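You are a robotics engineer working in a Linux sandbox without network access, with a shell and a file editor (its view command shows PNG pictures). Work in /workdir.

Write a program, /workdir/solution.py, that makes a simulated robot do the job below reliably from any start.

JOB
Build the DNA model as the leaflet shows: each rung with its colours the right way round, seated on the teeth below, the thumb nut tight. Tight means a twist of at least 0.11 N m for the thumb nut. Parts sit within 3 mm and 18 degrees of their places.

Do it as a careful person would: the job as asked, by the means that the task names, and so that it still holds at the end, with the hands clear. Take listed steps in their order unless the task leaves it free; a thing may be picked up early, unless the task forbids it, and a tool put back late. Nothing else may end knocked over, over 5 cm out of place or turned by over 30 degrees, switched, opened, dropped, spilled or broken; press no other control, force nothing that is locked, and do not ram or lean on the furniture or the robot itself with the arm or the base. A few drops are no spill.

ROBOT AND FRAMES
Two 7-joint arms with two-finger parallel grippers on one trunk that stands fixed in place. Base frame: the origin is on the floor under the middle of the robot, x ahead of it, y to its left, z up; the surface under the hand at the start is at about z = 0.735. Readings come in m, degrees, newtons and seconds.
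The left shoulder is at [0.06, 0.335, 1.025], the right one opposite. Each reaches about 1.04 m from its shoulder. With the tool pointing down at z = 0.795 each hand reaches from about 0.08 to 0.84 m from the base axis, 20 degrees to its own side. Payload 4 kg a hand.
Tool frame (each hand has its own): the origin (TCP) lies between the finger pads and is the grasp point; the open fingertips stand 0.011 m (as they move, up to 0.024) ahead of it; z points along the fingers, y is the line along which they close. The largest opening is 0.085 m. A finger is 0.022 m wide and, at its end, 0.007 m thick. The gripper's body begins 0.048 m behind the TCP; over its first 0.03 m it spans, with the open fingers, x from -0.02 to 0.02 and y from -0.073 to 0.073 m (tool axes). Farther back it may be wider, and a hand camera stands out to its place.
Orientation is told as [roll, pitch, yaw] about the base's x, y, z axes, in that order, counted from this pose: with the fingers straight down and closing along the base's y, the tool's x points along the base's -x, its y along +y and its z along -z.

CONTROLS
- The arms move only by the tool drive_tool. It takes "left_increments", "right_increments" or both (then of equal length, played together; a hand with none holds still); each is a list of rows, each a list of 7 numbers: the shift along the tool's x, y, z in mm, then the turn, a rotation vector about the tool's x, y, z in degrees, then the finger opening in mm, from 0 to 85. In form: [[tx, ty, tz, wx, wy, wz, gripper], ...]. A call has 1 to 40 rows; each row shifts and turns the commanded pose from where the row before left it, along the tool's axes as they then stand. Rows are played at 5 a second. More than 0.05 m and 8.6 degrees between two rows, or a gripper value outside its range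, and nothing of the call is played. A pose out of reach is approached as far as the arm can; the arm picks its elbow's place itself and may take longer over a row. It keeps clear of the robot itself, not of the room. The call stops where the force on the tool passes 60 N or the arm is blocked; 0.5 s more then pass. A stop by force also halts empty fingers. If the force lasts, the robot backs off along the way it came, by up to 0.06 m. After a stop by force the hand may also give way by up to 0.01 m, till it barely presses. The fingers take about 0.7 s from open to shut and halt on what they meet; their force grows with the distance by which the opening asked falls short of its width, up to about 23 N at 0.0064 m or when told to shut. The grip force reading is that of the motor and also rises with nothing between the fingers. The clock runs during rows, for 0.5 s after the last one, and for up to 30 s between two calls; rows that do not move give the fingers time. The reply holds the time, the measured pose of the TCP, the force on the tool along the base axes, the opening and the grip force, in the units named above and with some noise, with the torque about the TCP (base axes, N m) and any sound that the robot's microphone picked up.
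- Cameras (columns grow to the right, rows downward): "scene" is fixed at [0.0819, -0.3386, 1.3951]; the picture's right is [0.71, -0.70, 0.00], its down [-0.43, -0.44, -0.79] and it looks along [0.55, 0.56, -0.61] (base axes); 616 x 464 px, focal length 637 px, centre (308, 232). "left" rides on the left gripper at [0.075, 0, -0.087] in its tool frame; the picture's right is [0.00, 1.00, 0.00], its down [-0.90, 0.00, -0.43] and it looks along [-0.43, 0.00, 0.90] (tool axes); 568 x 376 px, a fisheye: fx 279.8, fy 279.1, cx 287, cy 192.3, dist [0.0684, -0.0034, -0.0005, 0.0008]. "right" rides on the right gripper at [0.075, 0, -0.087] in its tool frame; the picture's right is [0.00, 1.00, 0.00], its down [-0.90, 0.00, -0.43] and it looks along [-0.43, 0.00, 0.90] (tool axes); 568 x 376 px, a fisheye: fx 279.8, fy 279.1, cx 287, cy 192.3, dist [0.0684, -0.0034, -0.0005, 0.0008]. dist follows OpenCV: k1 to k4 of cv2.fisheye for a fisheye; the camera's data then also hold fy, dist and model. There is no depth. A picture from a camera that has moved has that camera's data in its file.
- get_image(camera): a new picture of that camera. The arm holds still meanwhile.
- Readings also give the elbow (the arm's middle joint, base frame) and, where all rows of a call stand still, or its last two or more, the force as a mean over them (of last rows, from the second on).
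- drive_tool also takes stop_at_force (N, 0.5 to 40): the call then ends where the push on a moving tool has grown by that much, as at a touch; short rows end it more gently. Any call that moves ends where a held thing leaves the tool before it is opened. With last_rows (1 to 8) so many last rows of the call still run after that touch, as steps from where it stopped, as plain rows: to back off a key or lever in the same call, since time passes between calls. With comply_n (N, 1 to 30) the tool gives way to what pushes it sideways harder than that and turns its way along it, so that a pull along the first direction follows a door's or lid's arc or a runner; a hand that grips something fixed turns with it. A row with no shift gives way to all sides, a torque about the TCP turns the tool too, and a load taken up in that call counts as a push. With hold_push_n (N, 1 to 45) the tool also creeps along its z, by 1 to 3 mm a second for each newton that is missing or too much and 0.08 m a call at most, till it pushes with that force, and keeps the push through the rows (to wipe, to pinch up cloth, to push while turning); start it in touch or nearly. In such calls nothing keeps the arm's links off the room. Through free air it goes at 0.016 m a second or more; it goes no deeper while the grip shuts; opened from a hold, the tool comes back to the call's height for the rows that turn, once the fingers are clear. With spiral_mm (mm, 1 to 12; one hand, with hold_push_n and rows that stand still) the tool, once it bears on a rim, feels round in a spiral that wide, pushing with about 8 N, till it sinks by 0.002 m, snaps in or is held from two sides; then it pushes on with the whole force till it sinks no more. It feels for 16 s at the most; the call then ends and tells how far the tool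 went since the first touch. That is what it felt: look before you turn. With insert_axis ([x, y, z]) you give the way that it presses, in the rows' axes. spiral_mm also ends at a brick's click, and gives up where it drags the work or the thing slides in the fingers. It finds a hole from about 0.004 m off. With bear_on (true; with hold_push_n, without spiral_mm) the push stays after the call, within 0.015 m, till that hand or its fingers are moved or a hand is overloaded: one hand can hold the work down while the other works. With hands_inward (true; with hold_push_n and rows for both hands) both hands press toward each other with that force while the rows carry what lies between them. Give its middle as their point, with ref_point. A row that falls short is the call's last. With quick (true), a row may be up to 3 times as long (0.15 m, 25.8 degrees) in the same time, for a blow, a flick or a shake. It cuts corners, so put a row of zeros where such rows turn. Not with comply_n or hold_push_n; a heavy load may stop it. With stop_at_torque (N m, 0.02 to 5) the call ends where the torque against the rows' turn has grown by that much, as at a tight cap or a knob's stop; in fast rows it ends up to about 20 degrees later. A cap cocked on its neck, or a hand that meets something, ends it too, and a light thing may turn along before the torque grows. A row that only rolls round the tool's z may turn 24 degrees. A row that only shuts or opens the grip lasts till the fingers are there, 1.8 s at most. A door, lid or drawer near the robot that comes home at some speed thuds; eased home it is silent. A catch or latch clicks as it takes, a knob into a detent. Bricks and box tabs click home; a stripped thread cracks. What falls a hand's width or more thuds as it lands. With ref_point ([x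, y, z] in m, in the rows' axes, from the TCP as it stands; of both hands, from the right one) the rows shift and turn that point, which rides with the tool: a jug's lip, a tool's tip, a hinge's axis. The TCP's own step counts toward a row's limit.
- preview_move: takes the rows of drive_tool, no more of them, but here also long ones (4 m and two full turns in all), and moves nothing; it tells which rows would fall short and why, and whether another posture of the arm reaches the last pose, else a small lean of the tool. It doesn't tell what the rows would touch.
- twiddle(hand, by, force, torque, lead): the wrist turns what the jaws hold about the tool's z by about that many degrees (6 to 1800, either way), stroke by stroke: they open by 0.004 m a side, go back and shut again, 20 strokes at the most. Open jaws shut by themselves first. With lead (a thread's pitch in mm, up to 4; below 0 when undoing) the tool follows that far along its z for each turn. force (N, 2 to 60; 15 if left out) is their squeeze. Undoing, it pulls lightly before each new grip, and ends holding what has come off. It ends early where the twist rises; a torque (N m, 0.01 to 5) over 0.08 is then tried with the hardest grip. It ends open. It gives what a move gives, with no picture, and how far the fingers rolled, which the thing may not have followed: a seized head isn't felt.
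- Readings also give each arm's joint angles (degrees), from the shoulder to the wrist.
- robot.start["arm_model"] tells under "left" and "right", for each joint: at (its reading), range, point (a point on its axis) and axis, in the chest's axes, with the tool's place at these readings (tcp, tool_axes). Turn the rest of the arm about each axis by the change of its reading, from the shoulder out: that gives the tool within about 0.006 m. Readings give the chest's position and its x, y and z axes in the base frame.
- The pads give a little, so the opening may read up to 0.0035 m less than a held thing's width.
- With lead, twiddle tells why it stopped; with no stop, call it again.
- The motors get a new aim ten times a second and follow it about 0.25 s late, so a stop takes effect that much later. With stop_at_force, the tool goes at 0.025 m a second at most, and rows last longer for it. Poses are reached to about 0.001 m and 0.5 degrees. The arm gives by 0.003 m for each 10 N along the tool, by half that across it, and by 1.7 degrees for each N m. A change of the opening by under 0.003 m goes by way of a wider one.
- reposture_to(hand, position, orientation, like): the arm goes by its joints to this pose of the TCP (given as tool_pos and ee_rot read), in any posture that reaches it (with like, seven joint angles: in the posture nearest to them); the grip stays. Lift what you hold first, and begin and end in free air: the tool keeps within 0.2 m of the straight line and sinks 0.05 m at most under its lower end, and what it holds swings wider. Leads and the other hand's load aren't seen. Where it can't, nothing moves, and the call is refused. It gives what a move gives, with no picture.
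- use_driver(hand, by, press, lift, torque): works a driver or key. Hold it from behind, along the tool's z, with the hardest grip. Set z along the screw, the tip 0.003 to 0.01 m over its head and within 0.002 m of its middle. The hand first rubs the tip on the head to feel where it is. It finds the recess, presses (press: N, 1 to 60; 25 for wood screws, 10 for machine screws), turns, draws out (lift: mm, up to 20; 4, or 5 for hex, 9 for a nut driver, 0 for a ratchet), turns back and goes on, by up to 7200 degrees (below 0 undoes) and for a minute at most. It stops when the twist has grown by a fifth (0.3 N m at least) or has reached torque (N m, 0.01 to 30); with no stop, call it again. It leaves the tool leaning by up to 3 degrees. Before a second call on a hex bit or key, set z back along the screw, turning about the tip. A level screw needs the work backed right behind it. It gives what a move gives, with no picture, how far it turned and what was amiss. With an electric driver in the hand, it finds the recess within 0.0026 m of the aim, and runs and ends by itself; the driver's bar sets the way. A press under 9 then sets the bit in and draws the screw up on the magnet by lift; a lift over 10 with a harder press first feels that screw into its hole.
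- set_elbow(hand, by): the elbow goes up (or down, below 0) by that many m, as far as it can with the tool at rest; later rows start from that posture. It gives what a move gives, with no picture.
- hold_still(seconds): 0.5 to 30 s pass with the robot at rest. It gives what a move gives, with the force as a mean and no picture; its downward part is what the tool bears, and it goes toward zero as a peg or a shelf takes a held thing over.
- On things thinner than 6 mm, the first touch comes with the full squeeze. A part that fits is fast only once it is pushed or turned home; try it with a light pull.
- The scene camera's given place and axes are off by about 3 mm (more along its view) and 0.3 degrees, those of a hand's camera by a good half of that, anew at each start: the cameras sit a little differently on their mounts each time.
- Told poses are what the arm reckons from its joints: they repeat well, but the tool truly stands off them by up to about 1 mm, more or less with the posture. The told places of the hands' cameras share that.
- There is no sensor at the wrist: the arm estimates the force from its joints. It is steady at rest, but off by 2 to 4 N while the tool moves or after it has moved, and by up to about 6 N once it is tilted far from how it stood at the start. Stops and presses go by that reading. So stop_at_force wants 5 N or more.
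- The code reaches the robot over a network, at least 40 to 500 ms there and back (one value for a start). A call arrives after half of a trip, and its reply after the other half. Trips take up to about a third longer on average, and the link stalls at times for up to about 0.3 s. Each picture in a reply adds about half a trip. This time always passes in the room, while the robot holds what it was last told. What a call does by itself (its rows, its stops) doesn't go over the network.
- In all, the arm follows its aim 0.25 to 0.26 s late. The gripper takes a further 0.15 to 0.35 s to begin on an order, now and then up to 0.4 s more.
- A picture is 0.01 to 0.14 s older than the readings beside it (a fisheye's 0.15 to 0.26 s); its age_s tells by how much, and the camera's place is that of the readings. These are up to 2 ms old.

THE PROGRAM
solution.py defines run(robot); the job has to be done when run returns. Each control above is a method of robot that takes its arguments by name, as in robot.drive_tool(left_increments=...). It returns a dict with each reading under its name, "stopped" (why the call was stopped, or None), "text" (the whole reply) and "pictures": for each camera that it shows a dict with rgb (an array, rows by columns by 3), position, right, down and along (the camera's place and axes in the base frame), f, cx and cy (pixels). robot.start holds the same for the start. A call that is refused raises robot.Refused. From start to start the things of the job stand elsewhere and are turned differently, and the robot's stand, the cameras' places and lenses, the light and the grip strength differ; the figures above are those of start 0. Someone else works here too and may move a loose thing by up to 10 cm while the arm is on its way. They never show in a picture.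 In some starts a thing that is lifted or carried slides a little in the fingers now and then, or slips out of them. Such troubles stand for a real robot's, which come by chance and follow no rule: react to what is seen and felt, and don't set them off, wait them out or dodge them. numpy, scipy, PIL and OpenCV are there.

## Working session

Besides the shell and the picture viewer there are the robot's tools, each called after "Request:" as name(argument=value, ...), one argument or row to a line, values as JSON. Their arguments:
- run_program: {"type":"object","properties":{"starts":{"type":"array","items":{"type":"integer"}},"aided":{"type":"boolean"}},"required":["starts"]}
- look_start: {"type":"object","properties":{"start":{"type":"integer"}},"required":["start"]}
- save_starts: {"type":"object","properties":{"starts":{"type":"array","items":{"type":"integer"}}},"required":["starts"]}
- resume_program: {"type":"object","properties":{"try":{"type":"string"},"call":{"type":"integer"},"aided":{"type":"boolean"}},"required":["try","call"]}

Start 0 reads:
time: 0.0
left_tool_pos: [0.5119, 0.1837, 1.0261]
left_ee_rot: [0.0, -0.1, 0.0]
left_force: [0.0, 0.0, 0.0]
left_wrist_torque: [0.0, 0.0, 0.0]
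left_gripper_width: 0.0852
left_grip_force: 0.1
left_joint angles: [-4.5, 28.0, -36.3, 79.1, 16.6, 78.1, 148.0]
left_elbow: [0.2531, 0.3519, 1.3981]
right_tool_pos: [0.5209, -0.1521, 0.9926]
right_ee_rot: [0.0, 0.0, 0.2]
right_force: [0.0, 0.0, 0.0]
right_wrist_torque: [0.0, 0.0, 0.0]
right_gripper_width: 0.0852
right_grip_force: 0.0
right_joint angles: [0.2, 31.9, -35.0, 79.2, 18.4, 74.6, 144.1]
right_elbow: [0.28, -0.3363, 1.3838]
chest position: [-0.0003, -0.0, 1.0247]
chest axes: [[1.0, 0.0004, 0.0], [-0.0004, 1.0, 0.0], [0.0, 0.0, 1.0]]
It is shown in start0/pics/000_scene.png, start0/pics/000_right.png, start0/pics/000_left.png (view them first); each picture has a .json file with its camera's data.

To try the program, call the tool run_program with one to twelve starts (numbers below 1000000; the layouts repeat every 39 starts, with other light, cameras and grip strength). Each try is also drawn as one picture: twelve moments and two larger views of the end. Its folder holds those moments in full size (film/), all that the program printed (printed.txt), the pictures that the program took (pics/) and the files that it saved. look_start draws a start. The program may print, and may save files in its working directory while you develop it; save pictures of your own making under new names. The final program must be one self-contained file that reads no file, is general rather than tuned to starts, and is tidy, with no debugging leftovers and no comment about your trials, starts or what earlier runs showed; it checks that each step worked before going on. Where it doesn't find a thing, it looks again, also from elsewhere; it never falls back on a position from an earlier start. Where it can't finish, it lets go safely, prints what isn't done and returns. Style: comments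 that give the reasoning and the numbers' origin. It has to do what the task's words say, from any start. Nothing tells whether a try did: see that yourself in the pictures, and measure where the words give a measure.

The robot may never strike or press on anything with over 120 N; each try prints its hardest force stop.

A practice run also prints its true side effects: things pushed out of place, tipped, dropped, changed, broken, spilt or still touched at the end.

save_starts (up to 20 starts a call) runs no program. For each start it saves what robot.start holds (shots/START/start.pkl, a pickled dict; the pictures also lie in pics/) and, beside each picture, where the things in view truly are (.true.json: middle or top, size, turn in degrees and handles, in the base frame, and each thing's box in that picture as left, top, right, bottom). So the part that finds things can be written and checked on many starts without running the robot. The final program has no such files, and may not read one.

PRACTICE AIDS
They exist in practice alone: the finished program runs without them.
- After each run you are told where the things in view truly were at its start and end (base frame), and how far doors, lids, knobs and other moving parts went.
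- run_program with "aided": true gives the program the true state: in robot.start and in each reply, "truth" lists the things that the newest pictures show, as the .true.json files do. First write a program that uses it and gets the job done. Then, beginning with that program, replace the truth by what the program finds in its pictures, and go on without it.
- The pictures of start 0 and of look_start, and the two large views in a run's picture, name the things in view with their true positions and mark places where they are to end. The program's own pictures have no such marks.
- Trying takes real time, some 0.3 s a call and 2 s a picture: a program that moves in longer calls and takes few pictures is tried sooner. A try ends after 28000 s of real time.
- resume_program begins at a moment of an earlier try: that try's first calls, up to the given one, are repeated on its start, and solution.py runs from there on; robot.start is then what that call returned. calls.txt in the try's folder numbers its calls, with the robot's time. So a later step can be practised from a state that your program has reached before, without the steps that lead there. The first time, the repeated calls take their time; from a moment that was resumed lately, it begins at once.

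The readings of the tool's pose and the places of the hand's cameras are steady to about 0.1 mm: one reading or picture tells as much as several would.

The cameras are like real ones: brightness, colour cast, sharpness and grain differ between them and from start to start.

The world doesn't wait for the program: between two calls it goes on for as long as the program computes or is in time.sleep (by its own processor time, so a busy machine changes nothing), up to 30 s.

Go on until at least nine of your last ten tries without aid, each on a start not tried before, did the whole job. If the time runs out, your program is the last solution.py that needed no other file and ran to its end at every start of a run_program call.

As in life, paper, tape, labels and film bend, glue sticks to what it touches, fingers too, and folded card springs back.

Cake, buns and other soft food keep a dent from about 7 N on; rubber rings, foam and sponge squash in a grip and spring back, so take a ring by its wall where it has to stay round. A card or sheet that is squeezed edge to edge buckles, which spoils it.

```bash
cd /workdir; ls -laR . | head -60; cat start0/pics/*.json; nproc; free -g; python3 -c "import cv2,scipy,numpy;print(cv2.__version__,scipy.__version__,numpy.__version__)"
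```

```text
.:
total 16
drwxr-xr-x  4 agent agent 4096 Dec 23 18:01 .
drwxr-xr-x 22 root  root  4096 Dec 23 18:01 ..
drwxr-xr-x  2 agent agent 4096 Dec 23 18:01 pics
drwxr-xr-x  3 agent agent 4096 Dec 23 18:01 start0

./pics:
total 8
drwxr-xr-x 2 agent agent 4096 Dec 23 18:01 .
drwxr-xr-x 4 agent agent 4096 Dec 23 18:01 ..

./start0:
total 12
drwxr-xr-x 3 agent agent 4096 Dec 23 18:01 .
drwxr-xr-x 4 agent agent 4096 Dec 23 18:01 ..
drwxr-xr-x 2 agent agent 4096 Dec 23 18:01 pics

./start0/pics:
total 992
drwxr-xr-x 2 agent agent   4096 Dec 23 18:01 .
drwxr-xr-x 3 agent agent   4096 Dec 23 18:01 ..
-rw-r--r-- 1 agent agent    271 Jan  1  1970 000_left.json
-rw-r--r-- 1 agent agent 267921 Jan  1  1970 000_left.png
-rw-r--r-- 1 agent agent    270 Jan  1  1970 000_right.json
-rw-r--r-- 1 agent agent 264054 Jan  1  1970 000_right.png
-rw-r--r-- 1 agent agent    198 Jan  1  1970 000_scene.json
-rw-r--r-- 1 agent agent 455685 Jan  1  1970 000_scene.png
{"position": [0.4371, 0.1843, 1.1126], "right": [-0.0007, 1.0, 0.001], "down": [0.9017, 0.0001, 0.4323], "along": [0.4323, 0.0012, -0.9017], "f": 279.8, "cx": 287.0, "cy": 192.3, "fy": 279.1, "dist": [0.0684, -0.0034, -0.0005, 0.0008], "model": "fisheye", "age_s": 0.244}{"position": [0.4455, -0.1531, 1.0792], "right": [-0.003, 1.0, -0.0], "down": [0.9027, 0.0027, 0.4303], "along": [0.4302, 0.0012, -0.9027], "f": 279.8, "cx": 287.0, "cy": 192.3, "fy": 279.1, "dist": [0.0684, -0.0034, -0.0005, 0.0008], "model": "fisheye", "age_s": 0.208}{"position": [0.0819, -0.3386, 1.3951], "right": [0.7112, -0.703, 0.0], "down": [-0.4321, -0.4372, -0.7888], "along": [0.5545, 0.5609, -0.6147], "f": 637.4, "cx": 308.0, "cy": 232.0, "age_s": 0.034}2
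               total        used        free      shared  buff/cache   available
Mem:               3           0           3           0           0           3
Swap:              0           0           0
4.12.0 1.16.1 2.3.5
```

View /workdir/start0/pics/000_scene.png

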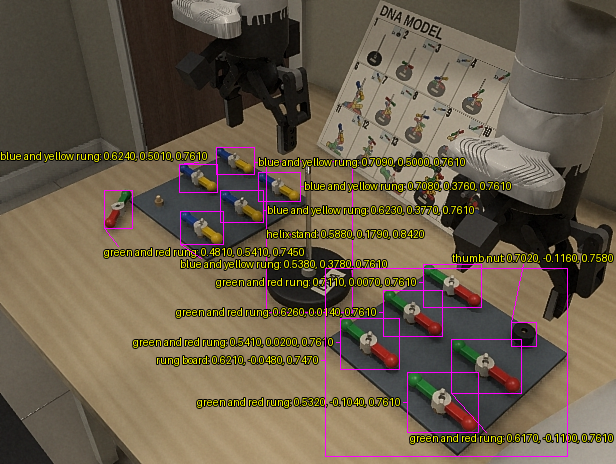

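View /workdir/start0/pics/000_right.png

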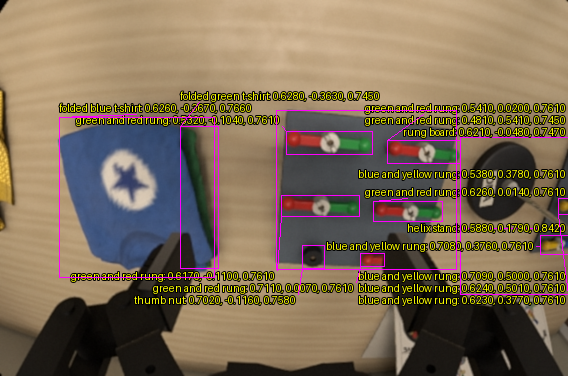

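View /workdir/start0/pics/000_left.png

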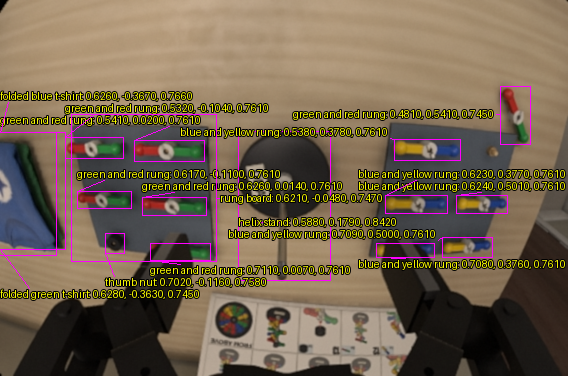

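Request:
save_starts(
  starts=[0,1,2,3,4,5,6,7,8,9,10,11,12,13,14,15,16,17,18,19],
)

```text
shots/0: start.pkl, pics/000_scene.true.json, pics/000_right.true.json, pics/000_left.true.json
shots/1: start.pkl, pics/000_scene.true.json, pics/000_right.true.json, pics/000_left.true.json
shots/2: start.pkl, pics/000_scene.true.json, pics/000_right.true.json, pics/000_left.true.json
shots/3: start.pkl, pics/000_scene.true.json, pics/000_right.true.json, pics/000_left.true.json
shots/4: start.pkl, pics/000_scene.true.json, pics/000_right.true.json, pics/000_left.true.json
shots/5: start.pkl, pics/000_scene.true.json, pics/000_right.true.json, pics/000_left.true.json
shots/6: start.pkl, pics/000_scene.true.json, pics/000_right.true.json, pics/000_left.true.json
shots/7: start.pkl, pics/000_scene.true.json, pics/000_right.true.json, pics/000_left.true.json
shots/8: start.pkl, pics/000_scene.true.json, pics/000_right.true.json, pics/000_left.true.json
shots/9: start.pkl, pics/000_scene.true.json, pics/000_right.true.json, pics/000_left.true.json
shots/10: start.pkl, pics/000_scene.true.json, pics/000_right.true.json, pics/000_left.true.json
shots/11: start.pkl, pics/000_scene.true.json, pics/000_right.true.json, pics/000_left.true.json
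shots/12: start.pkl, pics/000_scene.true.json, pics/000_right.true.json, pics/000_left.true.json
shots/13: start.pkl, pics/000_scene.true.json, pics/000_right.true.json, pics/000_left.true.json
shots/14: start.pkl, pics/000_scene.true.json, pics/000_right.true.json, pics/000_left.true.json
shots/15: start.pkl, pics/000_scene.true.json, pics/000_right.true.json, pics/000_left.true.json
shots/16: start.pkl, pics/000_scene.true.json, pics/000_right.true.json, pics/000_left.true.json
shots/17: start.pkl, pics/000_scene.true.json, pics/000_right.true.json, pics/000_left.true.json
shots/18: start.pkl, pics/000_scene.true.json, pics/000_right.true.json, pics/000_left.true.json
shots/19: start.pkl, pics/000_scene.true.json, pics/000_right.true.json, pics/000_left.true.json
```

```bash
cd /workdir; ls -R shots | head -40; cat shots/0/pics/*scene.true.json; python3 -c "
import pickle
d=pickle.load(open('shots/0/start.pkl','rb'))
for k,v in d.items():
    if k!='pictures': print(k,':',v)
for k,v in d['pictures'].items(): print(k,{a:(b if a!='rgb' else b.shape) for a,b in v.items()})
"
```

```text
shots:
0
1
10
11
12
13
14
15
16
17
18
19
2
3
4
5
6
7
8
9

shots/0:
pics
start.pkl

shots/0/pics:
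000_left.json
000_left.png
000_left.true.json
000_right.json
000_right.png
000_right.true.json
000_scene.json
000_scene.png
000_scene.true.json

shots/1:
pics
start.pkl
{"time_s": 0.0, "things": [{"name": "helix stand", "centre": [0.588, 0.179, 0.842], "size": [0.13, 0.13, 0.214], "yaw": 9.0, "tilt": 0, "foot_top_z": [0.735, 0.949], "box": [266, 161, 352, 312]}, {"name": "green and red rung", "centre": [0.481, 0.541, 0.745], "size": [0.103, 0.022, 0.019], "yaw": -141.0, "tilt": 0, "foot_top_z": [0.735, 0.754], "box": [104, 190, 132, 228]}, {"name": "blue and yellow rung", "centre": [0.709, 0.5, 0.761], "size": [0.103, 0.022, 0.019], "yaw": -91.0, "tilt": 0, "foot_top_z": [0.751, 0.77], "box": [216, 147, 254, 174]}, {"name": "green and red rung", "centre": [0.626, 0.014, 0.761], "size": [0.103, 0.022, 0.019], "yaw": -94.0, "tilt": 0, "foot_top_z": [0.751, 0.77], "box": [383, 290, 442, 336]}, {"name": "blue and yellow rung", "centre": [0.538, 0.378, 0.761], "size": [0.103, 0.022, 0.019], "yaw": -91.0, "tilt": 0, "foot_top_z": [0.751, 0.77], "box": [180, 211, 223, 244]}, {"name": "blue and yellow rung", "centre": [0.708, 0.376, 0.761], "size": [0.103, 0.022, 0.019], "yaw": -91.0, "tilt": 0, "foot_top_z": [0.751, 0.77], "box": [258, 172, 300, 201]}, {"name": "green and red rung", "centre": [0.617, -0.11, 0.761], "size": [0.103, 0.022, 0.019], "yaw": -94.0, "tilt": 0, "foot_top_z": [0.751, 0.77], "box": [451, 339, 521, 393]}, {"name": "blue and yellow rung", "centre": [0.624, 0.501, 0.761], "size": [0.103, 0.022, 0.019], "yaw": -91.0, "tilt": 0, "foot_top_z": [0.751, 0.77], "box": [179, 164, 217, 192]}, {"name": "green and red rung", "centre": [0.541, 0.02, 0.761], "size": [0.103, 0.022, 0.019], "yaw": -94.0, "tilt": 0, "foot_top_z": [0.751, 0.77], "box": [340, 318, 399, 369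]}, {"name": "green and red rung", "centre": [0.711, 0.007, 0.761], "size": [0.103, 0.022, 0.019], "yaw": -94.0, "tilt": 0, "foot_top_z": [0.751, 0.77], "box": [423, 264, 481, 307]}, {"name": "blue and yellow rung", "centre": [0.623, 0.377, 0.761], "size": [0.103, 0.022, 0.019], "yaw": -91.0, "tilt": 0, "foot_top_z": [0.751, 0.77], "box": [220, 190, 263, 222]}, {"name": "green and red rung", "centre": [0.532, -0.104, 0.761], "size": [0.103, 0.022, 0.019], "yaw": -94.0, "tilt": 0, "foot_top_z": [0.751, 0.77], "box": [407, 372, 478, 432]}, {"name": "thumb nut", "centre": [0.702, -0.116, 0.758], "size": [0.03, 0.03, 0.014], "yaw": -94.0, "tilt": 0, "foot_top_z": [0.751, 0.765], "box": [511, 322, 536, 346]}, {"name": "rung board", "centre": [0.621, -0.048, 0.747], "size": [0.23, 0.23, 0.025], "yaw": -94.0, "tilt": 0, "foot_top_z": [0.735, 0.76], "box": [325, 268, 567, 456]}, {"name": "folded blue t-shirt", "centre": [0.626, -0.367, 0.766], "size": [0.215, 0.244, 0.021], "yaw": -89.0, "tilt": 0, "foot_top_z": [0.754, 0.778]}, {"name": "folded green t-shirt", "centre": [0.628, -0.363, 0.745], "size": [0.215, 0.244, 0.021], "yaw": -91.0, "tilt": 0, "foot_top_z": [0.733, 0.757]}]}stopped : None
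text : time: 0.0
left_tool_pos: [0.5119, 0.1837, 1.0261]
left_ee_rot: [0.0, -0.1, 0.0]
left_force: [0.0, 0.0, 0.0]
left_wrist_torque: [0.0, 0.0, 0.0]
left_gripper_width: 0.0852
left_grip_force: 0.1
left_joint angles: [-4.5, 28.0, -36.3, 79.1, 16.6, 78.1, 148.0]
left_elbow: [0.2531, 0.3519, 1.3981]
right_tool_pos: [0.5209, -0.1521, 0.9926]
right_ee_rot: [0.0, 0.0, 0.2]
right_force: [0.0, 0.0, 0.0]
right_wrist_torque: [0.0, 0.0, 0.0]
right_gripper_width: 0.0852
right_grip_force: 0.0
right_joint angles: [0.2, 31.9, -35.0, 79.2, 18.4, 74.6, 144.1]
right_elbow: [0.28, -0.3363, 1.3838]
chest position: [-0.0003, -0.0, 1.0247]
chest axes: [[1.0, 0.0004, 0.0], [-0.0004, 1.0, 0.0], [0.0, 0.0, 1.0]]
time : 0.0
left_tool_pos : [0.5119, 0.1837, 1.0261]
left_ee_rot : [0.0, -0.1, 0.0]
left_force : [0.0, 0.0, 0.0]
left_wrist_torque : [0.0, 0.0, 0.0]
left_gripper_width : 0.0852
left_grip_force : 0.1
left_joint angles : [-4.5, 28.0, -36.3, 79.1, 16.6, 78.1, 148.0]
left_elbow : [0.2531, 0.3519, 1.3981]
right_tool_pos : [0.5209, -0.1521, 0.9926]
right_ee_rot : [0.0, 0.0, 0.2]
right_force : [0.0, 0.0, 0.0]
right_wrist_torque : [0.0, 0.0, 0.0]
right_gripper_width : 0.0852
right_grip_force : 0.0
right_joint angles : [0.2, 31.9, -35.0, 79.2, 18.4, 74.6, 144.1]
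right_elbow : [0.28, -0.3363, 1.3838]
chest position : [-0.0003, -0.0, 1.0247]
chest axes : [[1.0, 0.0004, 0.0], [-0.0004, 1.0, 0.0], [0.0, 0.0, 1.0]]
arm_model : {'left': {'at': [-4.52, 28.02, -36.33, 79.05, 16.61, 78.13, 148.05], 'range': [[-175.0, 175.0], [-126.0, 126.0], [-175.0, 175.0], [2.0, 145.0], [-175.0, 175.0], [-117.0, 117.0], [-175.0, 175.0]], 'point': [[0.06, 0.33, -0.1284], [0.0596, 0.3354, 0.0], [0.1576, 0.3495, 0.1857], [0.2532, 0.3519, 0.3732], [0.4235, 0.2386, 0.3325], [0.5114, 0.1836, 0.3109], [0.5117, 0.1835, 0.1434]], 'axis': [[0.0, 0.0, -1.0], [-0.0788, 0.9969, 0.0], [0.4683, 0.037, 0.8828], [0.4578, 0.8444, -0.2783], [0.8309, -0.5177, -0.204], [0.5291, 0.8485, 0.0016], [0.0023, 0.0005, -1.0]], 'slides': [False, False, False, False, False, False, False], 'tcp': [0.512, 0.1836, 0.0014], 'tool_axes': [[-1.0, -0.0001, -0.0023], [-0.0001, 1.0, 0.0005], [0.0023, 0.0005, -1.0]]}, 'right': {'at': [0.19, 31.92, -35.03, 79.24, 18.38, 74.56, 144.13], 'range': [[-175.0, 175.0], [-126.0, 126.0], [-175.0, 175.0], [2.0, 145.0], [-175.0, 175.0], [-117.0, 117.0], [-175.0, 175.0]], 'point': [[0.06, -0.33, -0.1284], [0.06, -0.3354, 0.0], [0.1713, -0.3414, 0.1786], [0.2794, -0.3358, 0.3591], [0.4388, -0.2125, 0.3054], [0.5213, -0.1523, 0.2771], [0.5211, -0.1523, 0.1096]], 'axis': [[0.0, 0.0, 1.0], [-0.0034, 1.0, 0.0], [-0.5288, -0.0018, -0.8488], [-0.4899, 0.8172, 0.3035], [-0.7796, -0.5665, 0.2669], [-0.5879, 0.8089, -0.0005], [0.0002, 0.0007, 1.0]], 'slides': [False, False, False, False, False, False, False], 'tcp': [0.5211, -0.1524, -0.0324], 'tool_axes': [[-1.0, -0.0025, 0.0002], [-0.0025, 1.0, -0.0007], [-0.0002, -0.0007, -1.0]]}}
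scene {'position': array([ 0.0819, -0.3386,  1.3951]), 'right': array([ 0.7112, -0.703 ,  0.    ]), 'down': array([-0.4321, -0.4372, -0.7888]), 'along': array([ 0.5545,  0.5609, -0.6147]), 'f': 637.4, 'cx': 308.0, 'cy': 232.0, 'age_s': 0.034, 'rgb': (464, 616, 3)}
right {'position': array([ 0.4455, -0.1531,  1.0792]), 'right': array([-0.003,  1.   , -0.   ]), 'down': array([0.9027, 0.0027, 0.4303]), 'along': array([ 0.4302,  0.0012, -0.9027]), 'f': 279.8, 'cx': 287.0, 'cy': 192.3, 'fy': 279.1, 'dist': array([ 0.0684, -0.0034, -0.0005,  0.0008]), 'model': 'fisheye', 'age_s': 0.208, 'rgb': (376, 568, 3)}
left {'position': array([0.4371, 0.1843, 1.1126]), 'right': array([-7.e-04,  1.e+00,  1.e-03]), 'down': array([9.017e-01, 1.000e-04, 4.323e-01]), 'along': array([ 0.4323,  0.0012, -0.9017]), 'f': 279.8, 'cx': 287.0, 'cy': 192.3, 'fy': 279.1, 'dist': array([ 0.0684, -0.0034, -0.0005,  0.0008]), 'model': 'fisheye', 'age_s': 0.244, 'rgb': (376, 568, 3)}
```

```bash
cd /workdir; mkdir -p v; python3 -c "
from PIL import Image
im=Image.open('shots/0/pics/000_scene.png'); im.resize((1848,1392),Image.LANCZOS).save('v/a.png')
W=Image.new('RGB',(616*3,464*3))
for i in range(9):
    W.paste(Image.open(f'shots/{i+1}/pics/000_scene.png'),(616*(i%3),464*(i//3)))
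W.save('v/b.png')
"
```

```text
(no output)
```

View /workdir/v/a.png

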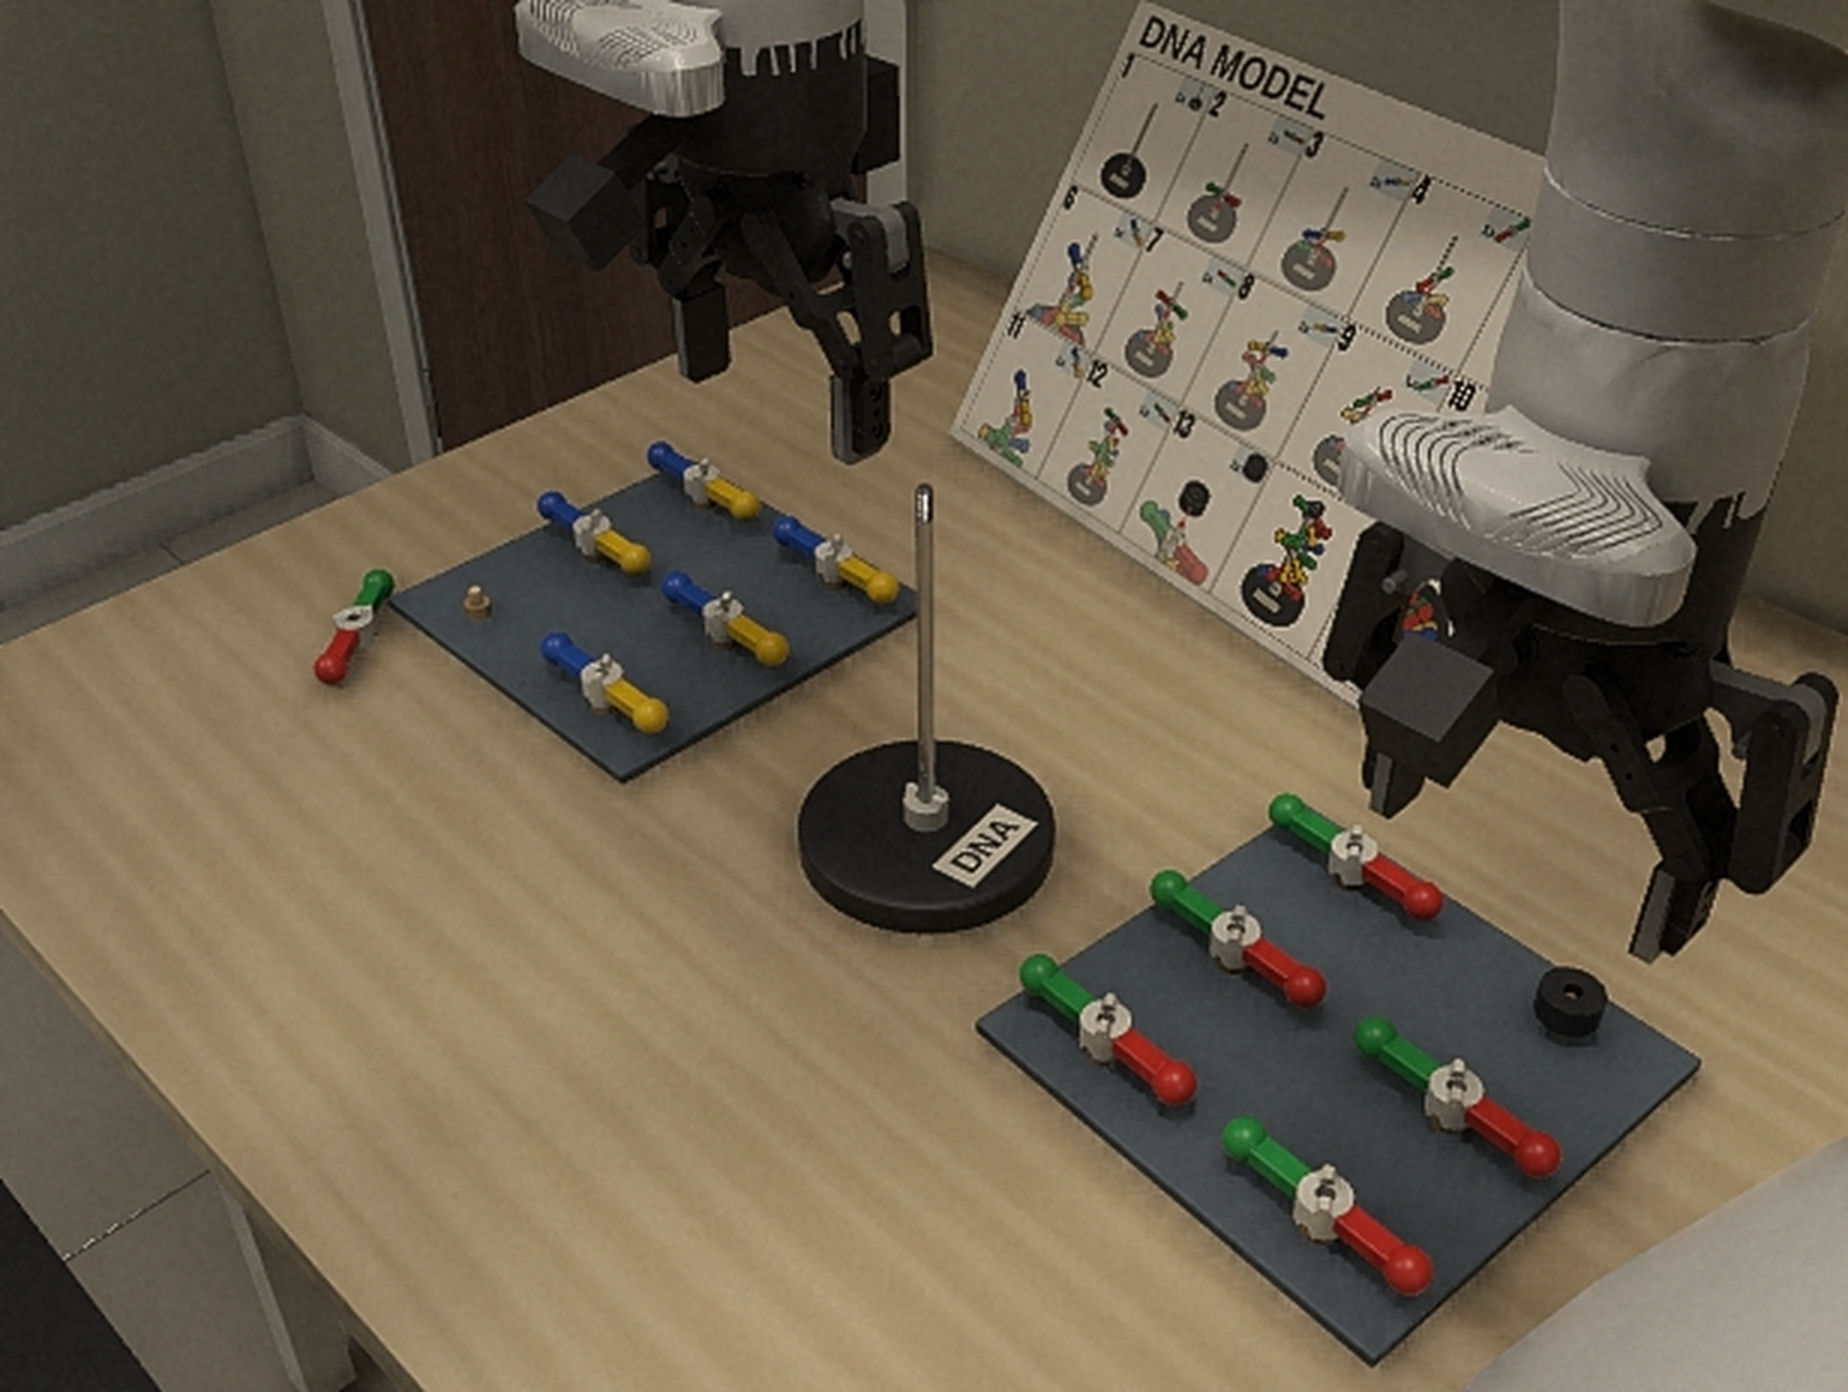

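View /workdir/v/b.png

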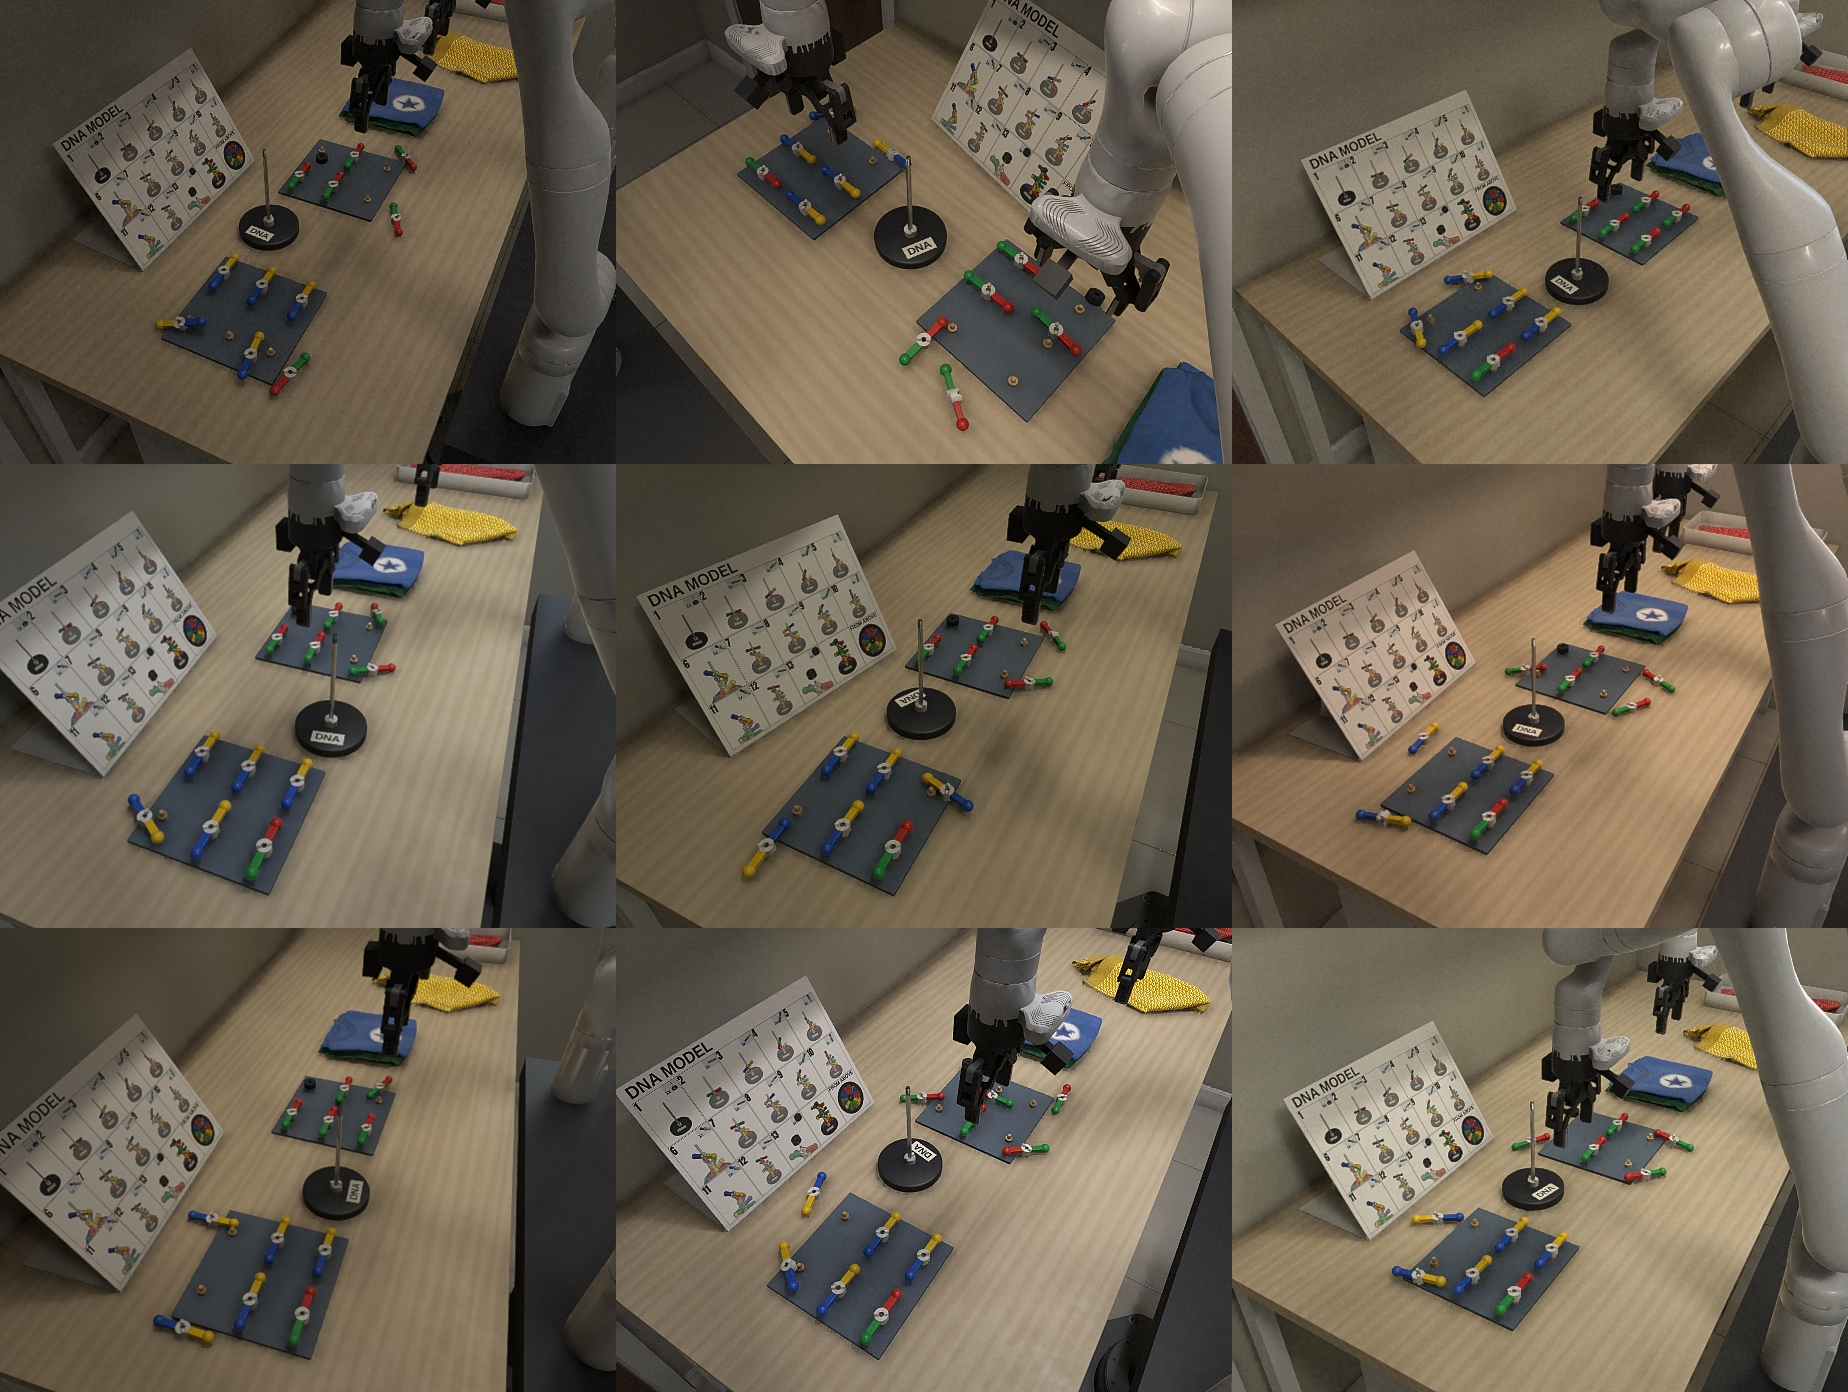

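Request:
save_starts(
  starts=[20,21,22,23,24,25,26,27,28,29,30,31,32,33,34,35,36,37,38,39],
)

```text
shots/20: start.pkl, pics/000_scene.true.json, pics/000_right.true.json, pics/000_left.true.json
shots/21: start.pkl, pics/000_scene.true.json, pics/000_right.true.json, pics/000_left.true.json
shots/22: start.pkl, pics/000_scene.true.json, pics/000_right.true.json, pics/000_left.true.json
shots/23: start.pkl, pics/000_scene.true.json, pics/000_right.true.json, pics/000_left.true.json
shots/24: start.pkl, pics/000_scene.true.json, pics/000_right.true.json, pics/000_left.true.json
shots/25: start.pkl, pics/000_scene.true.json, pics/000_right.true.json, pics/000_left.true.json
shots/26: start.pkl, pics/000_scene.true.json, pics/000_right.true.json, pics/000_left.true.json
shots/27: start.pkl, pics/000_scene.true.json, pics/000_right.true.json, pics/000_left.true.json
shots/28: start.pkl, pics/000_scene.true.json, pics/000_right.true.json, pics/000_left.true.json
shots/29: start.pkl, pics/000_scene.true.json, pics/000_right.true.json, pics/000_left.true.json
shots/30: start.pkl, pics/000_scene.true.json, pics/000_right.true.json, pics/000_left.true.json
shots/31: start.pkl, pics/000_scene.true.json, pics/000_right.true.json, pics/000_left.true.json
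shots/32: start.pkl, pics/000_scene.true.json, pics/000_right.true.json, pics/000_left.true.json
shots/33: start.pkl, pics/000_scene.true.json, pics/000_right.true.json, pics/000_left.true.json
shots/34: start.pkl, pics/000_scene.true.json, pics/000_right.true.json, pics/000_left.true.json
shots/35: start.pkl, pics/000_scene.true.json, pics/000_right.true.json, pics/000_left.true.json
shots/36: start.pkl, pics/000_scene.true.json, pics/000_right.true.json, pics/000_left.true.json
shots/37: start.pkl, pics/000_scene.true.json, pics/000_right.true.json, pics/000_left.true.json
shots/38: start.pkl, pics/000_scene.true.json, pics/000_right.true.json, pics/000_left.true.json
shots/39: start.pkl, pics/000_scene.true.json, pics/000_right.true.json, pics/000_left.true.json
```

```bash
cd /workdir; cat > truth.py <<'E'
import json,pickle,numpy as np
def things(s):
    T={}
    for c in ['scene','left','right']:
        for t in json.load(open(f'shots/{s}/pics/000_{c}.true.json'))['things']:
            T[(t['name'],tuple(t['centre']))]=t
    return list(T.values())
def start(s): return pickle.load(open(f'shots/{s}/start.pkl','rb'))
E
python3 -c "
from truth import *
for s in range(40):
    T=things(s); d=start(s)
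    st=[t for t in T if t['name']=='helix stand'][0]
    print(s,'stand',st['centre'],st['yaw'],st['foot_top_z'],'nr',sum('rung' in t['name'] and 'board' not in t['name'] for t in T), 'nut',[(t['centre'],t['tilt']) for t in T if t['name']=='thumb nut'],'cam',d['pictures']['scene']['position'])
    print('     ',[(t['name'][0],t['centre'],t['yaw'],t['tilt']) for t in T if 'and' in t['name'].split() and (t['tilt'] or t['centre'][2]<st['foot_top_z'][0]+0.024)])
print(set(t['name'] for s in range(40) for t in things(s)))
print(set(k for s in range(40) for t in things(s) for k in t))
"
```

```text
0 stand [0.588, 0.179, 0.842] 9.0 [0.735, 0.949] nr 11 nut [([0.702, -0.116, 0.758], 0)] cam [ 0.0819 -0.3386  1.3951]
      [('g', [0.481, 0.541, 0.745], -141.0, 0)]
1 stand [0.65, 0.141, 0.842] 176.0 [0.735, 0.949] nr 11 nut [([0.647, -0.123, 0.75], 0)] cam [0.138  1.0112 1.682 ]
      [('g', [0.441, 0.454, 0.745], 78.0, 0), ('b', [0.667, 0.45, 0.756], 18.0, 24), ('b', [0.518, 0.454, 0.753], -81.0, 0), ('g', [0.412, 0.0, 0.745], 117.0, 0), ('g', [0.467, -0.217, 0.746], 135.0, 9)]
2 stand [0.573, 0.144, 0.842] -20.0 [0.735, 0.949] nr 11 nut [([0.693, -0.165, 0.747], 22)] cam [ 0.1674 -0.2676  1.5498]
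      [('b', [0.69, 0.488, 0.747], -31.0, 4), ('b', [0.691, 0.309, 0.748], 88.0, 27), ('g', [0.595, -0.154, 0.753], -98.0, 0), ('g', [0.441, -0.013, 0.748], -1.0, 5), ('g', [0.407, -0.105, 0.746], -121.0, 90)]
3 stand [0.629, 0.106, 0.842] 176.0 [0.735, 0.949] nr 11 nut [([0.763, -0.207, 0.758], 0)] cam [0.0231 0.8814 1.6032]
      [('b', [0.761, 0.414, 0.753], 151.0, 0), ('b', [0.797, 0.252, 0.751], -136.0, 13)]
4 stand [0.486, 0.159, 0.842] -170.0 [0.735, 0.949] nr 11 nut [([0.677, -0.157, 0.758], 0)] cam [0.2888 0.7885 1.421 ]
      [('b', [0.68, 0.447, 0.753], 148.0, 0), ('g', [0.461, -0.022, 0.748], -143.0, 5), ('g', [0.505, -0.217, 0.752], -66.0, 10)]
5 stand [0.642, 0.092, 0.842] 62.0 [0.735, 0.949] nr 11 nut [([0.71, -0.202, 0.758], 0)] cam [0.2944 0.7634 1.4428]
      [('b', [0.711, 0.454, 0.748], 90.0, 5), ('b', [0.516, 0.248, 0.753], -15.0, 0), ('g', [0.488, -0.077, 0.748], 38.0, 5), ('g', [0.494, -0.261, 0.746], -45.0, 90)]
6 stand [0.621, 0.093, 0.842] -171.0 [0.735, 0.949] nr 11 nut [([0.71, -0.202, 0.758], 0)] cam [0.0751 1.0253 1.5422]
      [('b', [0.708, 0.461, 0.746], -163.0, 90), ('b', [0.791, 0.244, 0.745], -83.0, 0), ('g', [0.469, -0.07, 0.745], -121.0, 0), ('g', [0.744, -0.079, 0.752], -153.0, 10), ('g', [0.457, -0.201, 0.745], -25.0, 0)]
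7 stand [0.511, 0.156, 0.842] -85.0 [0.735, 0.949] nr 11 nut [([0.661, -0.156, 0.758], 0)] cam [0.3568 0.8102 1.4657]
      [('b', [0.659, 0.499, 0.745], 178.0, 0), ('b', [0.707, 0.291, 0.748], 179.0, 7), ('g', [0.499, -0.198, 0.753], -111.0, 0)]
8 stand [0.679, 0.137, 0.842] -12.0 [0.735, 0.949] nr 11 nut [([0.73, -0.197, 0.75], 0)] cam [0.309  0.6708 1.518 ]
      [('b', [0.725, 0.442, 0.756], -37.0, 27), ('b', [0.795, 0.295, 0.745], 110.0, 0), ('g', [0.626, -0.121, 0.753], 0.0, 0), ('g', [0.497, -0.019, 0.748], 42.0, 5), ('g', [0.761, -0.04, 0.748], -149.0, 5), ('g', [0.494, -0.206, 0.745], -86.0, 0)]
9 stand [0.626, 0.148, 0.842] -104.0 [0.735, 0.949] nr 11 nut [([0.707, -0.179, 0.742], 0)] cam [0.0612 1.0567 1.5412]
      [('b', [0.659, 0.476, 0.753], -167.0, 0), ('b', [0.736, 0.327, 0.745], 35.0, 0), ('g', [0.443, -0.012, 0.748], 52.0, 5), ('g', [0.724, -0.004, 0.745], -118.0, 0), ('g', [0.44, -0.171, 0.748], -7.0, 5)]
10 stand [0.545, 0.196, 0.842] 160.0 [0.735, 0.949] nr 11 nut [([0.713, -0.138, 0.742], 0)] cam [0.3417 0.964  1.3417]
      [('b', [0.671, 0.532, 0.753], 101.0, 0), ('b', [0.729, 0.341, 0.745], 92.0, 0), ('g', [0.476, -0.132, 0.753], -12.0, 0)]
11 stand [0.39, 0.145, 0.842] 126.0 [0.735, 0.949] nr 11 nut [([0.66, -0.152, 0.758], 0)] cam [0.3405 0.8174 1.5165]
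      [('b', [0.681, 0.503, 0.745], 168.0, 0), ('b', [0.74, 0.306, 0.745], 100.0, 0), ('g', [0.711, -0.028, 0.745], 77.0, 0), ('g', [0.487, -0.202, 0.753], -39.0, 0)]
12 stand [0.426, 0.134, 0.842] -27.0 [0.735, 0.949] nr 11 nut [([0.656, -0.178, 0.758], 0)] cam [0.0598 0.7895 1.3402]
      [('g', [0.438, 0.462, 0.745], -109.0, 0), ('b', [0.682, 0.426, 0.753], -152.0, 0), ('b', [0.715, 0.302, 0.745], 106.0, 0), ('g', [0.587, -0.2, 0.753], -107.0, 0), ('b', [0.559, 0.424, 0.757], 142.0, 28), ('g', [0.437, -0.019, 0.748], 158.0, 5), ('g', [0.439, -0.183, 0.745], -80.0, 0)]
13 stand [0.521, 0.079, 0.842] -117.0 [0.735, 0.949] nr 11 nut [([0.751, -0.234, 0.747], 20)] cam [0.4379 0.682  1.5654]
      [('g', [0.547, 0.409, 0.753], 119.0, 0), ('b', [0.777, 0.368, 0.745], -77.0, 0), ('b', [0.776, 0.241, 0.748], 158.0, 5), ('g', [0.639, -0.187, 0.753], 135.0, 0), ('g', [0.773, -0.09, 0.745], 59.0, 0), ('g', [0.521, -0.225, 0.753], 85.0, 0)]
14 stand [0.39, 0.137, 0.842] -27.0 [0.735, 0.949] nr 11 nut [([0.666, -0.168, 0.758], 0)] cam [0.1782 0.8342 1.4775]
      [('g', [0.419, 0.495, 0.745], -66.0, 0), ('b', [0.679, 0.439, 0.753], -90.0, 0), ('g', [0.402, -0.006, 0.745], 167.0, 0)]
15 stand [0.503, 0.146, 0.842] -113.0 [0.735, 0.949] nr 11 nut [([0.688, -0.163, 0.758], 0)] cam [0.2921 0.8394 1.361 ]
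      [('b', [0.732, 0.298, 0.745], 145.0, 0), ('g', [0.403, -0.001, 0.745], -143.0, 0), ('g', [0.502, -0.199, 0.753], 145.0, 0)]
16 stand [0.507, 0.207, 0.842] 73.0 [0.735, 0.949] nr 11 nut [([0.697, -0.146, 0.746], 18)] cam [0.179  1.0456 1.7727]
      [('b', [0.463, 0.359, 0.753], -133.0, 0), ('b', [0.682, 0.372, 0.753], -53.0, 0)]
17 stand [0.683, 0.093, 0.842] 31.0 [0.735, 0.949] nr 11 nut [([0.738, -0.26, 0.742], 0)] cam [0.252  0.562  1.5597]
      [('g', [0.586, -0.181, 0.753], 155.0, 0), ('g', [0.475, -0.271, 0.748], 96.0, 5)]
18 stand [0.68, 0.15, 0.842] 78.0 [0.735, 0.949] nr 11 nut [([0.716, -0.199, 0.742], 0)] cam [0.4149 0.7551 1.4987]
      [('b', [0.662, 0.451, 0.756], -17.0, 27), ('b', [0.464, 0.307, 0.753], 99.0, 0), ('g', [0.599, -0.167, 0.753], -147.0, 0), ('g', [0.475, -0.198, 0.753], -160.0, 0)]
19 stand [0.421, 0.201, 0.842] -168.0 [0.735, 0.949] nr 11 nut [([0.733, -0.141, 0.742], 0)] cam [0.3471 0.711  1.6825]
      [('b', [0.66, 0.52, 0.753], 114.0, 0), ('g', [0.643, -0.082, 0.753], 33.0, 0), ('b', [0.597, 0.474, 0.753], -93.0, 0), ('g', [0.48, -0.153, 0.753], -118.0, 0)]
20 stand [0.721, 0.036, 0.842] -59.0 [0.735, 0.949] nr 11 nut [([0.727, -0.289, 0.75], 0)] cam [ 0.1236 -0.5303  1.3736]
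      [('b', [0.709, 0.411, 0.748], 46.0, 5), ('b', [0.488, 0.21, 0.746], -74.0, 90), ('b', [0.791, 0.202, 0.745], 48.0, 0), ('b', [0.607, 0.379, 0.753], -118.0, 0), ('g', [0.488, -0.109, 0.748], 173.0, 11), ('g', [0.73, -0.125, 0.754], -26.0, 7), ('g', [0.501, -0.304, 0.751], -150.0, 10)]
21 stand [0.478, 0.251, 0.842] 156.0 [0.735, 0.949] nr 11 nut [([0.71, -0.076, 0.742], 0)] cam [0.3478 0.7901 1.6457]
      [('g', [0.46, 0.543, 0.752], -179.0, 10), ('b', [0.656, 0.611, 0.746], -159.0, 90), ('g', [0.728, 0.09, 0.745], -59.0, 0)]
22 stand [0.422, 0.141, 0.842] -44.0 [0.735, 0.949] nr 11 nut [([0.676, -0.164, 0.758], 0)] cam [0.0391 0.7479 1.4151]
      [('b', [0.659, 0.499, 0.748], -61.0, 5), ('b', [0.73, 0.301, 0.745], 102.0, 0), ('g', [0.607, -0.157, 0.756], 106.0, 28), ('g', [0.509, -0.188, 0.753], -47.0, 0)]
23 stand [0.726, 0.238, 0.842] 124.0 [0.735, 0.949] nr 11 nut [([0.713, -0.065, 0.758], 0)] cam [0.3436 0.771  1.6188]
      [('g', [0.522, 0.553, 0.753], -99.0, 0), ('b', [0.701, 0.632, 0.745], 131.0, 0), ('g', [0.67, -0.068, 0.753], -90.0, 0), ('g', [0.445, 0.097, 0.745], -144.0, 0), ('g', [0.499, -0.088, 0.748], 134.0, 25)]
24 stand [0.545, 0.141, 0.842] -50.0 [0.735, 0.949] nr 11 nut [([0.66, -0.152, 0.758], 0)] cam [0.1101 0.7436 1.4058]
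      [('b', [0.671, 0.477, 0.753], -140.0, 0), ('g', [0.42, -0.014, 0.748], 9.0, 5), ('g', [0.482, -0.203, 0.753], -144.0, 0)]
25 stand [0.442, 0.084, 0.842] 39.0 [0.735, 0.949] nr 11 nut [([0.649, -0.204, 0.754], 16)] cam [0.2104 0.8923 1.805 ]
      [('b', [0.671, 0.434, 0.753], -17.0, 0)]
26 stand [0.627, 0.132, 0.842] 167.0 [0.735, 0.949] nr 11 nut [([0.712, -0.176, 0.742], 0)] cam [0.3975 0.7076 1.6   ]
      [('b', [0.642, 0.504, 0.748], -139.0, 139), ('g', [0.625, -0.145, 0.753], 34.0, 0), ('b', [0.566, 0.48, 0.752], -67.0, 12)]
27 stand [0.636, 0.033, 0.842] 167.0 [0.735, 0.949] nr 11 nut [([0.66, -0.252, 0.758], 0)] cam [0.1348 1.0151 1.5309]
      [('g', [0.436, 0.366, 0.748], 18.0, 5), ('b', [0.675, 0.352, 0.753], 89.0, 0), ('b', [0.428, 0.184, 0.745], -87.0, 0), ('b', [0.681, 0.206, 0.753], 51.0, 0), ('g', [0.578, -0.22, 0.753], -7.0, 0), ('b', [0.516, 0.292, 0.753], -178.0, 0), ('g', [0.467, -0.121, 0.753], 19.0, 0)]
28 stand [0.537, 0.098, 0.842] 25.0 [0.735, 0.949] nr 11 nut [([0.779, -0.27, 0.742], 0)] cam [0.4559 0.8344 1.4041]
      [('g', [0.508, 0.396, 0.752], -179.0, 10), ('b', [0.78, 0.255, 0.745], 72.0, 0), ('g', [0.649, -0.183, 0.753], 148.0, 0), ('g', [0.766, -0.064, 0.746], -69.0, 90), ('g', [0.515, -0.195, 0.753], 68.0, 0)]
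29 stand [0.658, 0.148, 0.842] 180.0 [0.735, 0.949] nr 11 nut [([0.676, -0.186, 0.75], 0)] cam [ 0.0119 -0.3495  1.3522]
      [('b', [0.667, 0.479, 0.753], 111.0, 0), ('g', [0.468, -0.188, 0.753], -156.0, 0)]
30 stand [0.573, 0.193, 0.842] 66.0 [0.735, 0.949] nr 11 nut [([0.726, -0.099, 0.758], 0)] cam [ 0.122  -0.2376  1.5212]
      [('b', [0.584, 0.449, 0.753], -92.0, 0)]
31 stand [0.686, 0.139, 0.842] -71.0 [0.735, 0.949] nr 11 nut [([0.67, -0.15, 0.758], 0)] cam [0.2597 1.0943 1.5617]
      [('b', [0.711, 0.424, 0.748], -124.0, 5), ('b', [0.715, 0.298, 0.748], -27.0, 26), ('g', [0.712, -0.028, 0.748], -52.0, 5)]
32 stand [0.682, 0.079, 0.842] 95.0 [0.735, 0.949] nr 11 nut [([0.697, -0.243, 0.746], 18)] cam [0.4129 0.6223 1.5835]
      [('b', [0.684, 0.388, 0.753], 88.0, 0), ('b', [0.716, 0.253, 0.748], 24.0, 5), ('g', [0.489, -0.063, 0.756], -108.0, 28)]
33 stand [0.551, 0.037, 0.842] -58.0 [0.735, 0.949] nr 11 nut [([0.827, -0.32, 0.742], 0)] cam [0.6118 0.7197 1.5435]
      [('g', [0.562, 0.354, 0.753], -32.0, 0), ('b', [0.758, 0.393, 0.753], -5.0, 0), ('g', [0.57, -0.262, 0.753], 65.0, 0)]
34 stand [0.681, 0.087, 0.842] 126.0 [0.735, 0.949] nr 11 nut [([0.656, -0.222, 0.758], 0)] cam [0.232  0.7723 1.3656]
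      [('b', [0.672, 0.455, 0.748], 155.0, 23)]
35 stand [0.507, 0.15, 0.842] 60.0 [0.735, 0.949] nr 11 nut [([0.681, -0.152, 0.754], 20)] cam [0.1409 0.786  1.4153]
      [('b', [0.651, 0.473, 0.753], -126.0, 0), ('g', [0.479, -0.203, 0.753], -35.0, 0)]
36 stand [0.71, 0.072, 0.842] -18.0 [0.735, 0.949] nr 11 nut [([0.71, -0.202, 0.758], 0)] cam [0.3556 0.7341 1.4021]
      [('g', [0.538, -0.242, 0.753], 51.0, 0)]
37 stand [0.601, 0.14, 0.842] 126.0 [0.735, 0.949] nr 11 nut [([0.719, -0.183, 0.742], 0)] cam [0.2962 0.9033 1.366 ]
      [('g', [0.419, 0.493, 0.745], -56.0, 0), ('b', [0.695, 0.491, 0.751], 169.0, 10), ('g', [0.481, -0.219, 0.748], 118.0, 5)]
38 stand [0.568, 0.085, 0.842] -66.0 [0.735, 0.949] nr 11 nut [([0.734, -0.2, 0.758], 0)] cam [0.4457 0.6267 1.6332]
      [('b', [0.705, 0.47, 0.745], 143.0, 0), ('b', [0.766, 0.244, 0.748], -158.0, 5), ('g', [0.672, -0.205, 0.753], 98.0, 0), ('g', [0.559, -0.25, 0.753], 130.0, 0)]
39 stand [0.588, 0.179, 0.842] 9.0 [0.735, 0.949] nr 11 nut [([0.702, -0.117, 0.758], 0)] cam [0.5464 0.8335 1.5609]
      [('g', [0.481, 0.541, 0.745], -141.0, 0)]
{'helix stand', 'folded green t-shirt', 'blue and yellow rung', 'green and red rung', 'thumb nut', 'folded blue t-shirt', 'helix leaflet', 'rung board'}
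{'name', 'tilt', 'yaw', 'box', 'foot_top_z', 'size', 'centre'}
```

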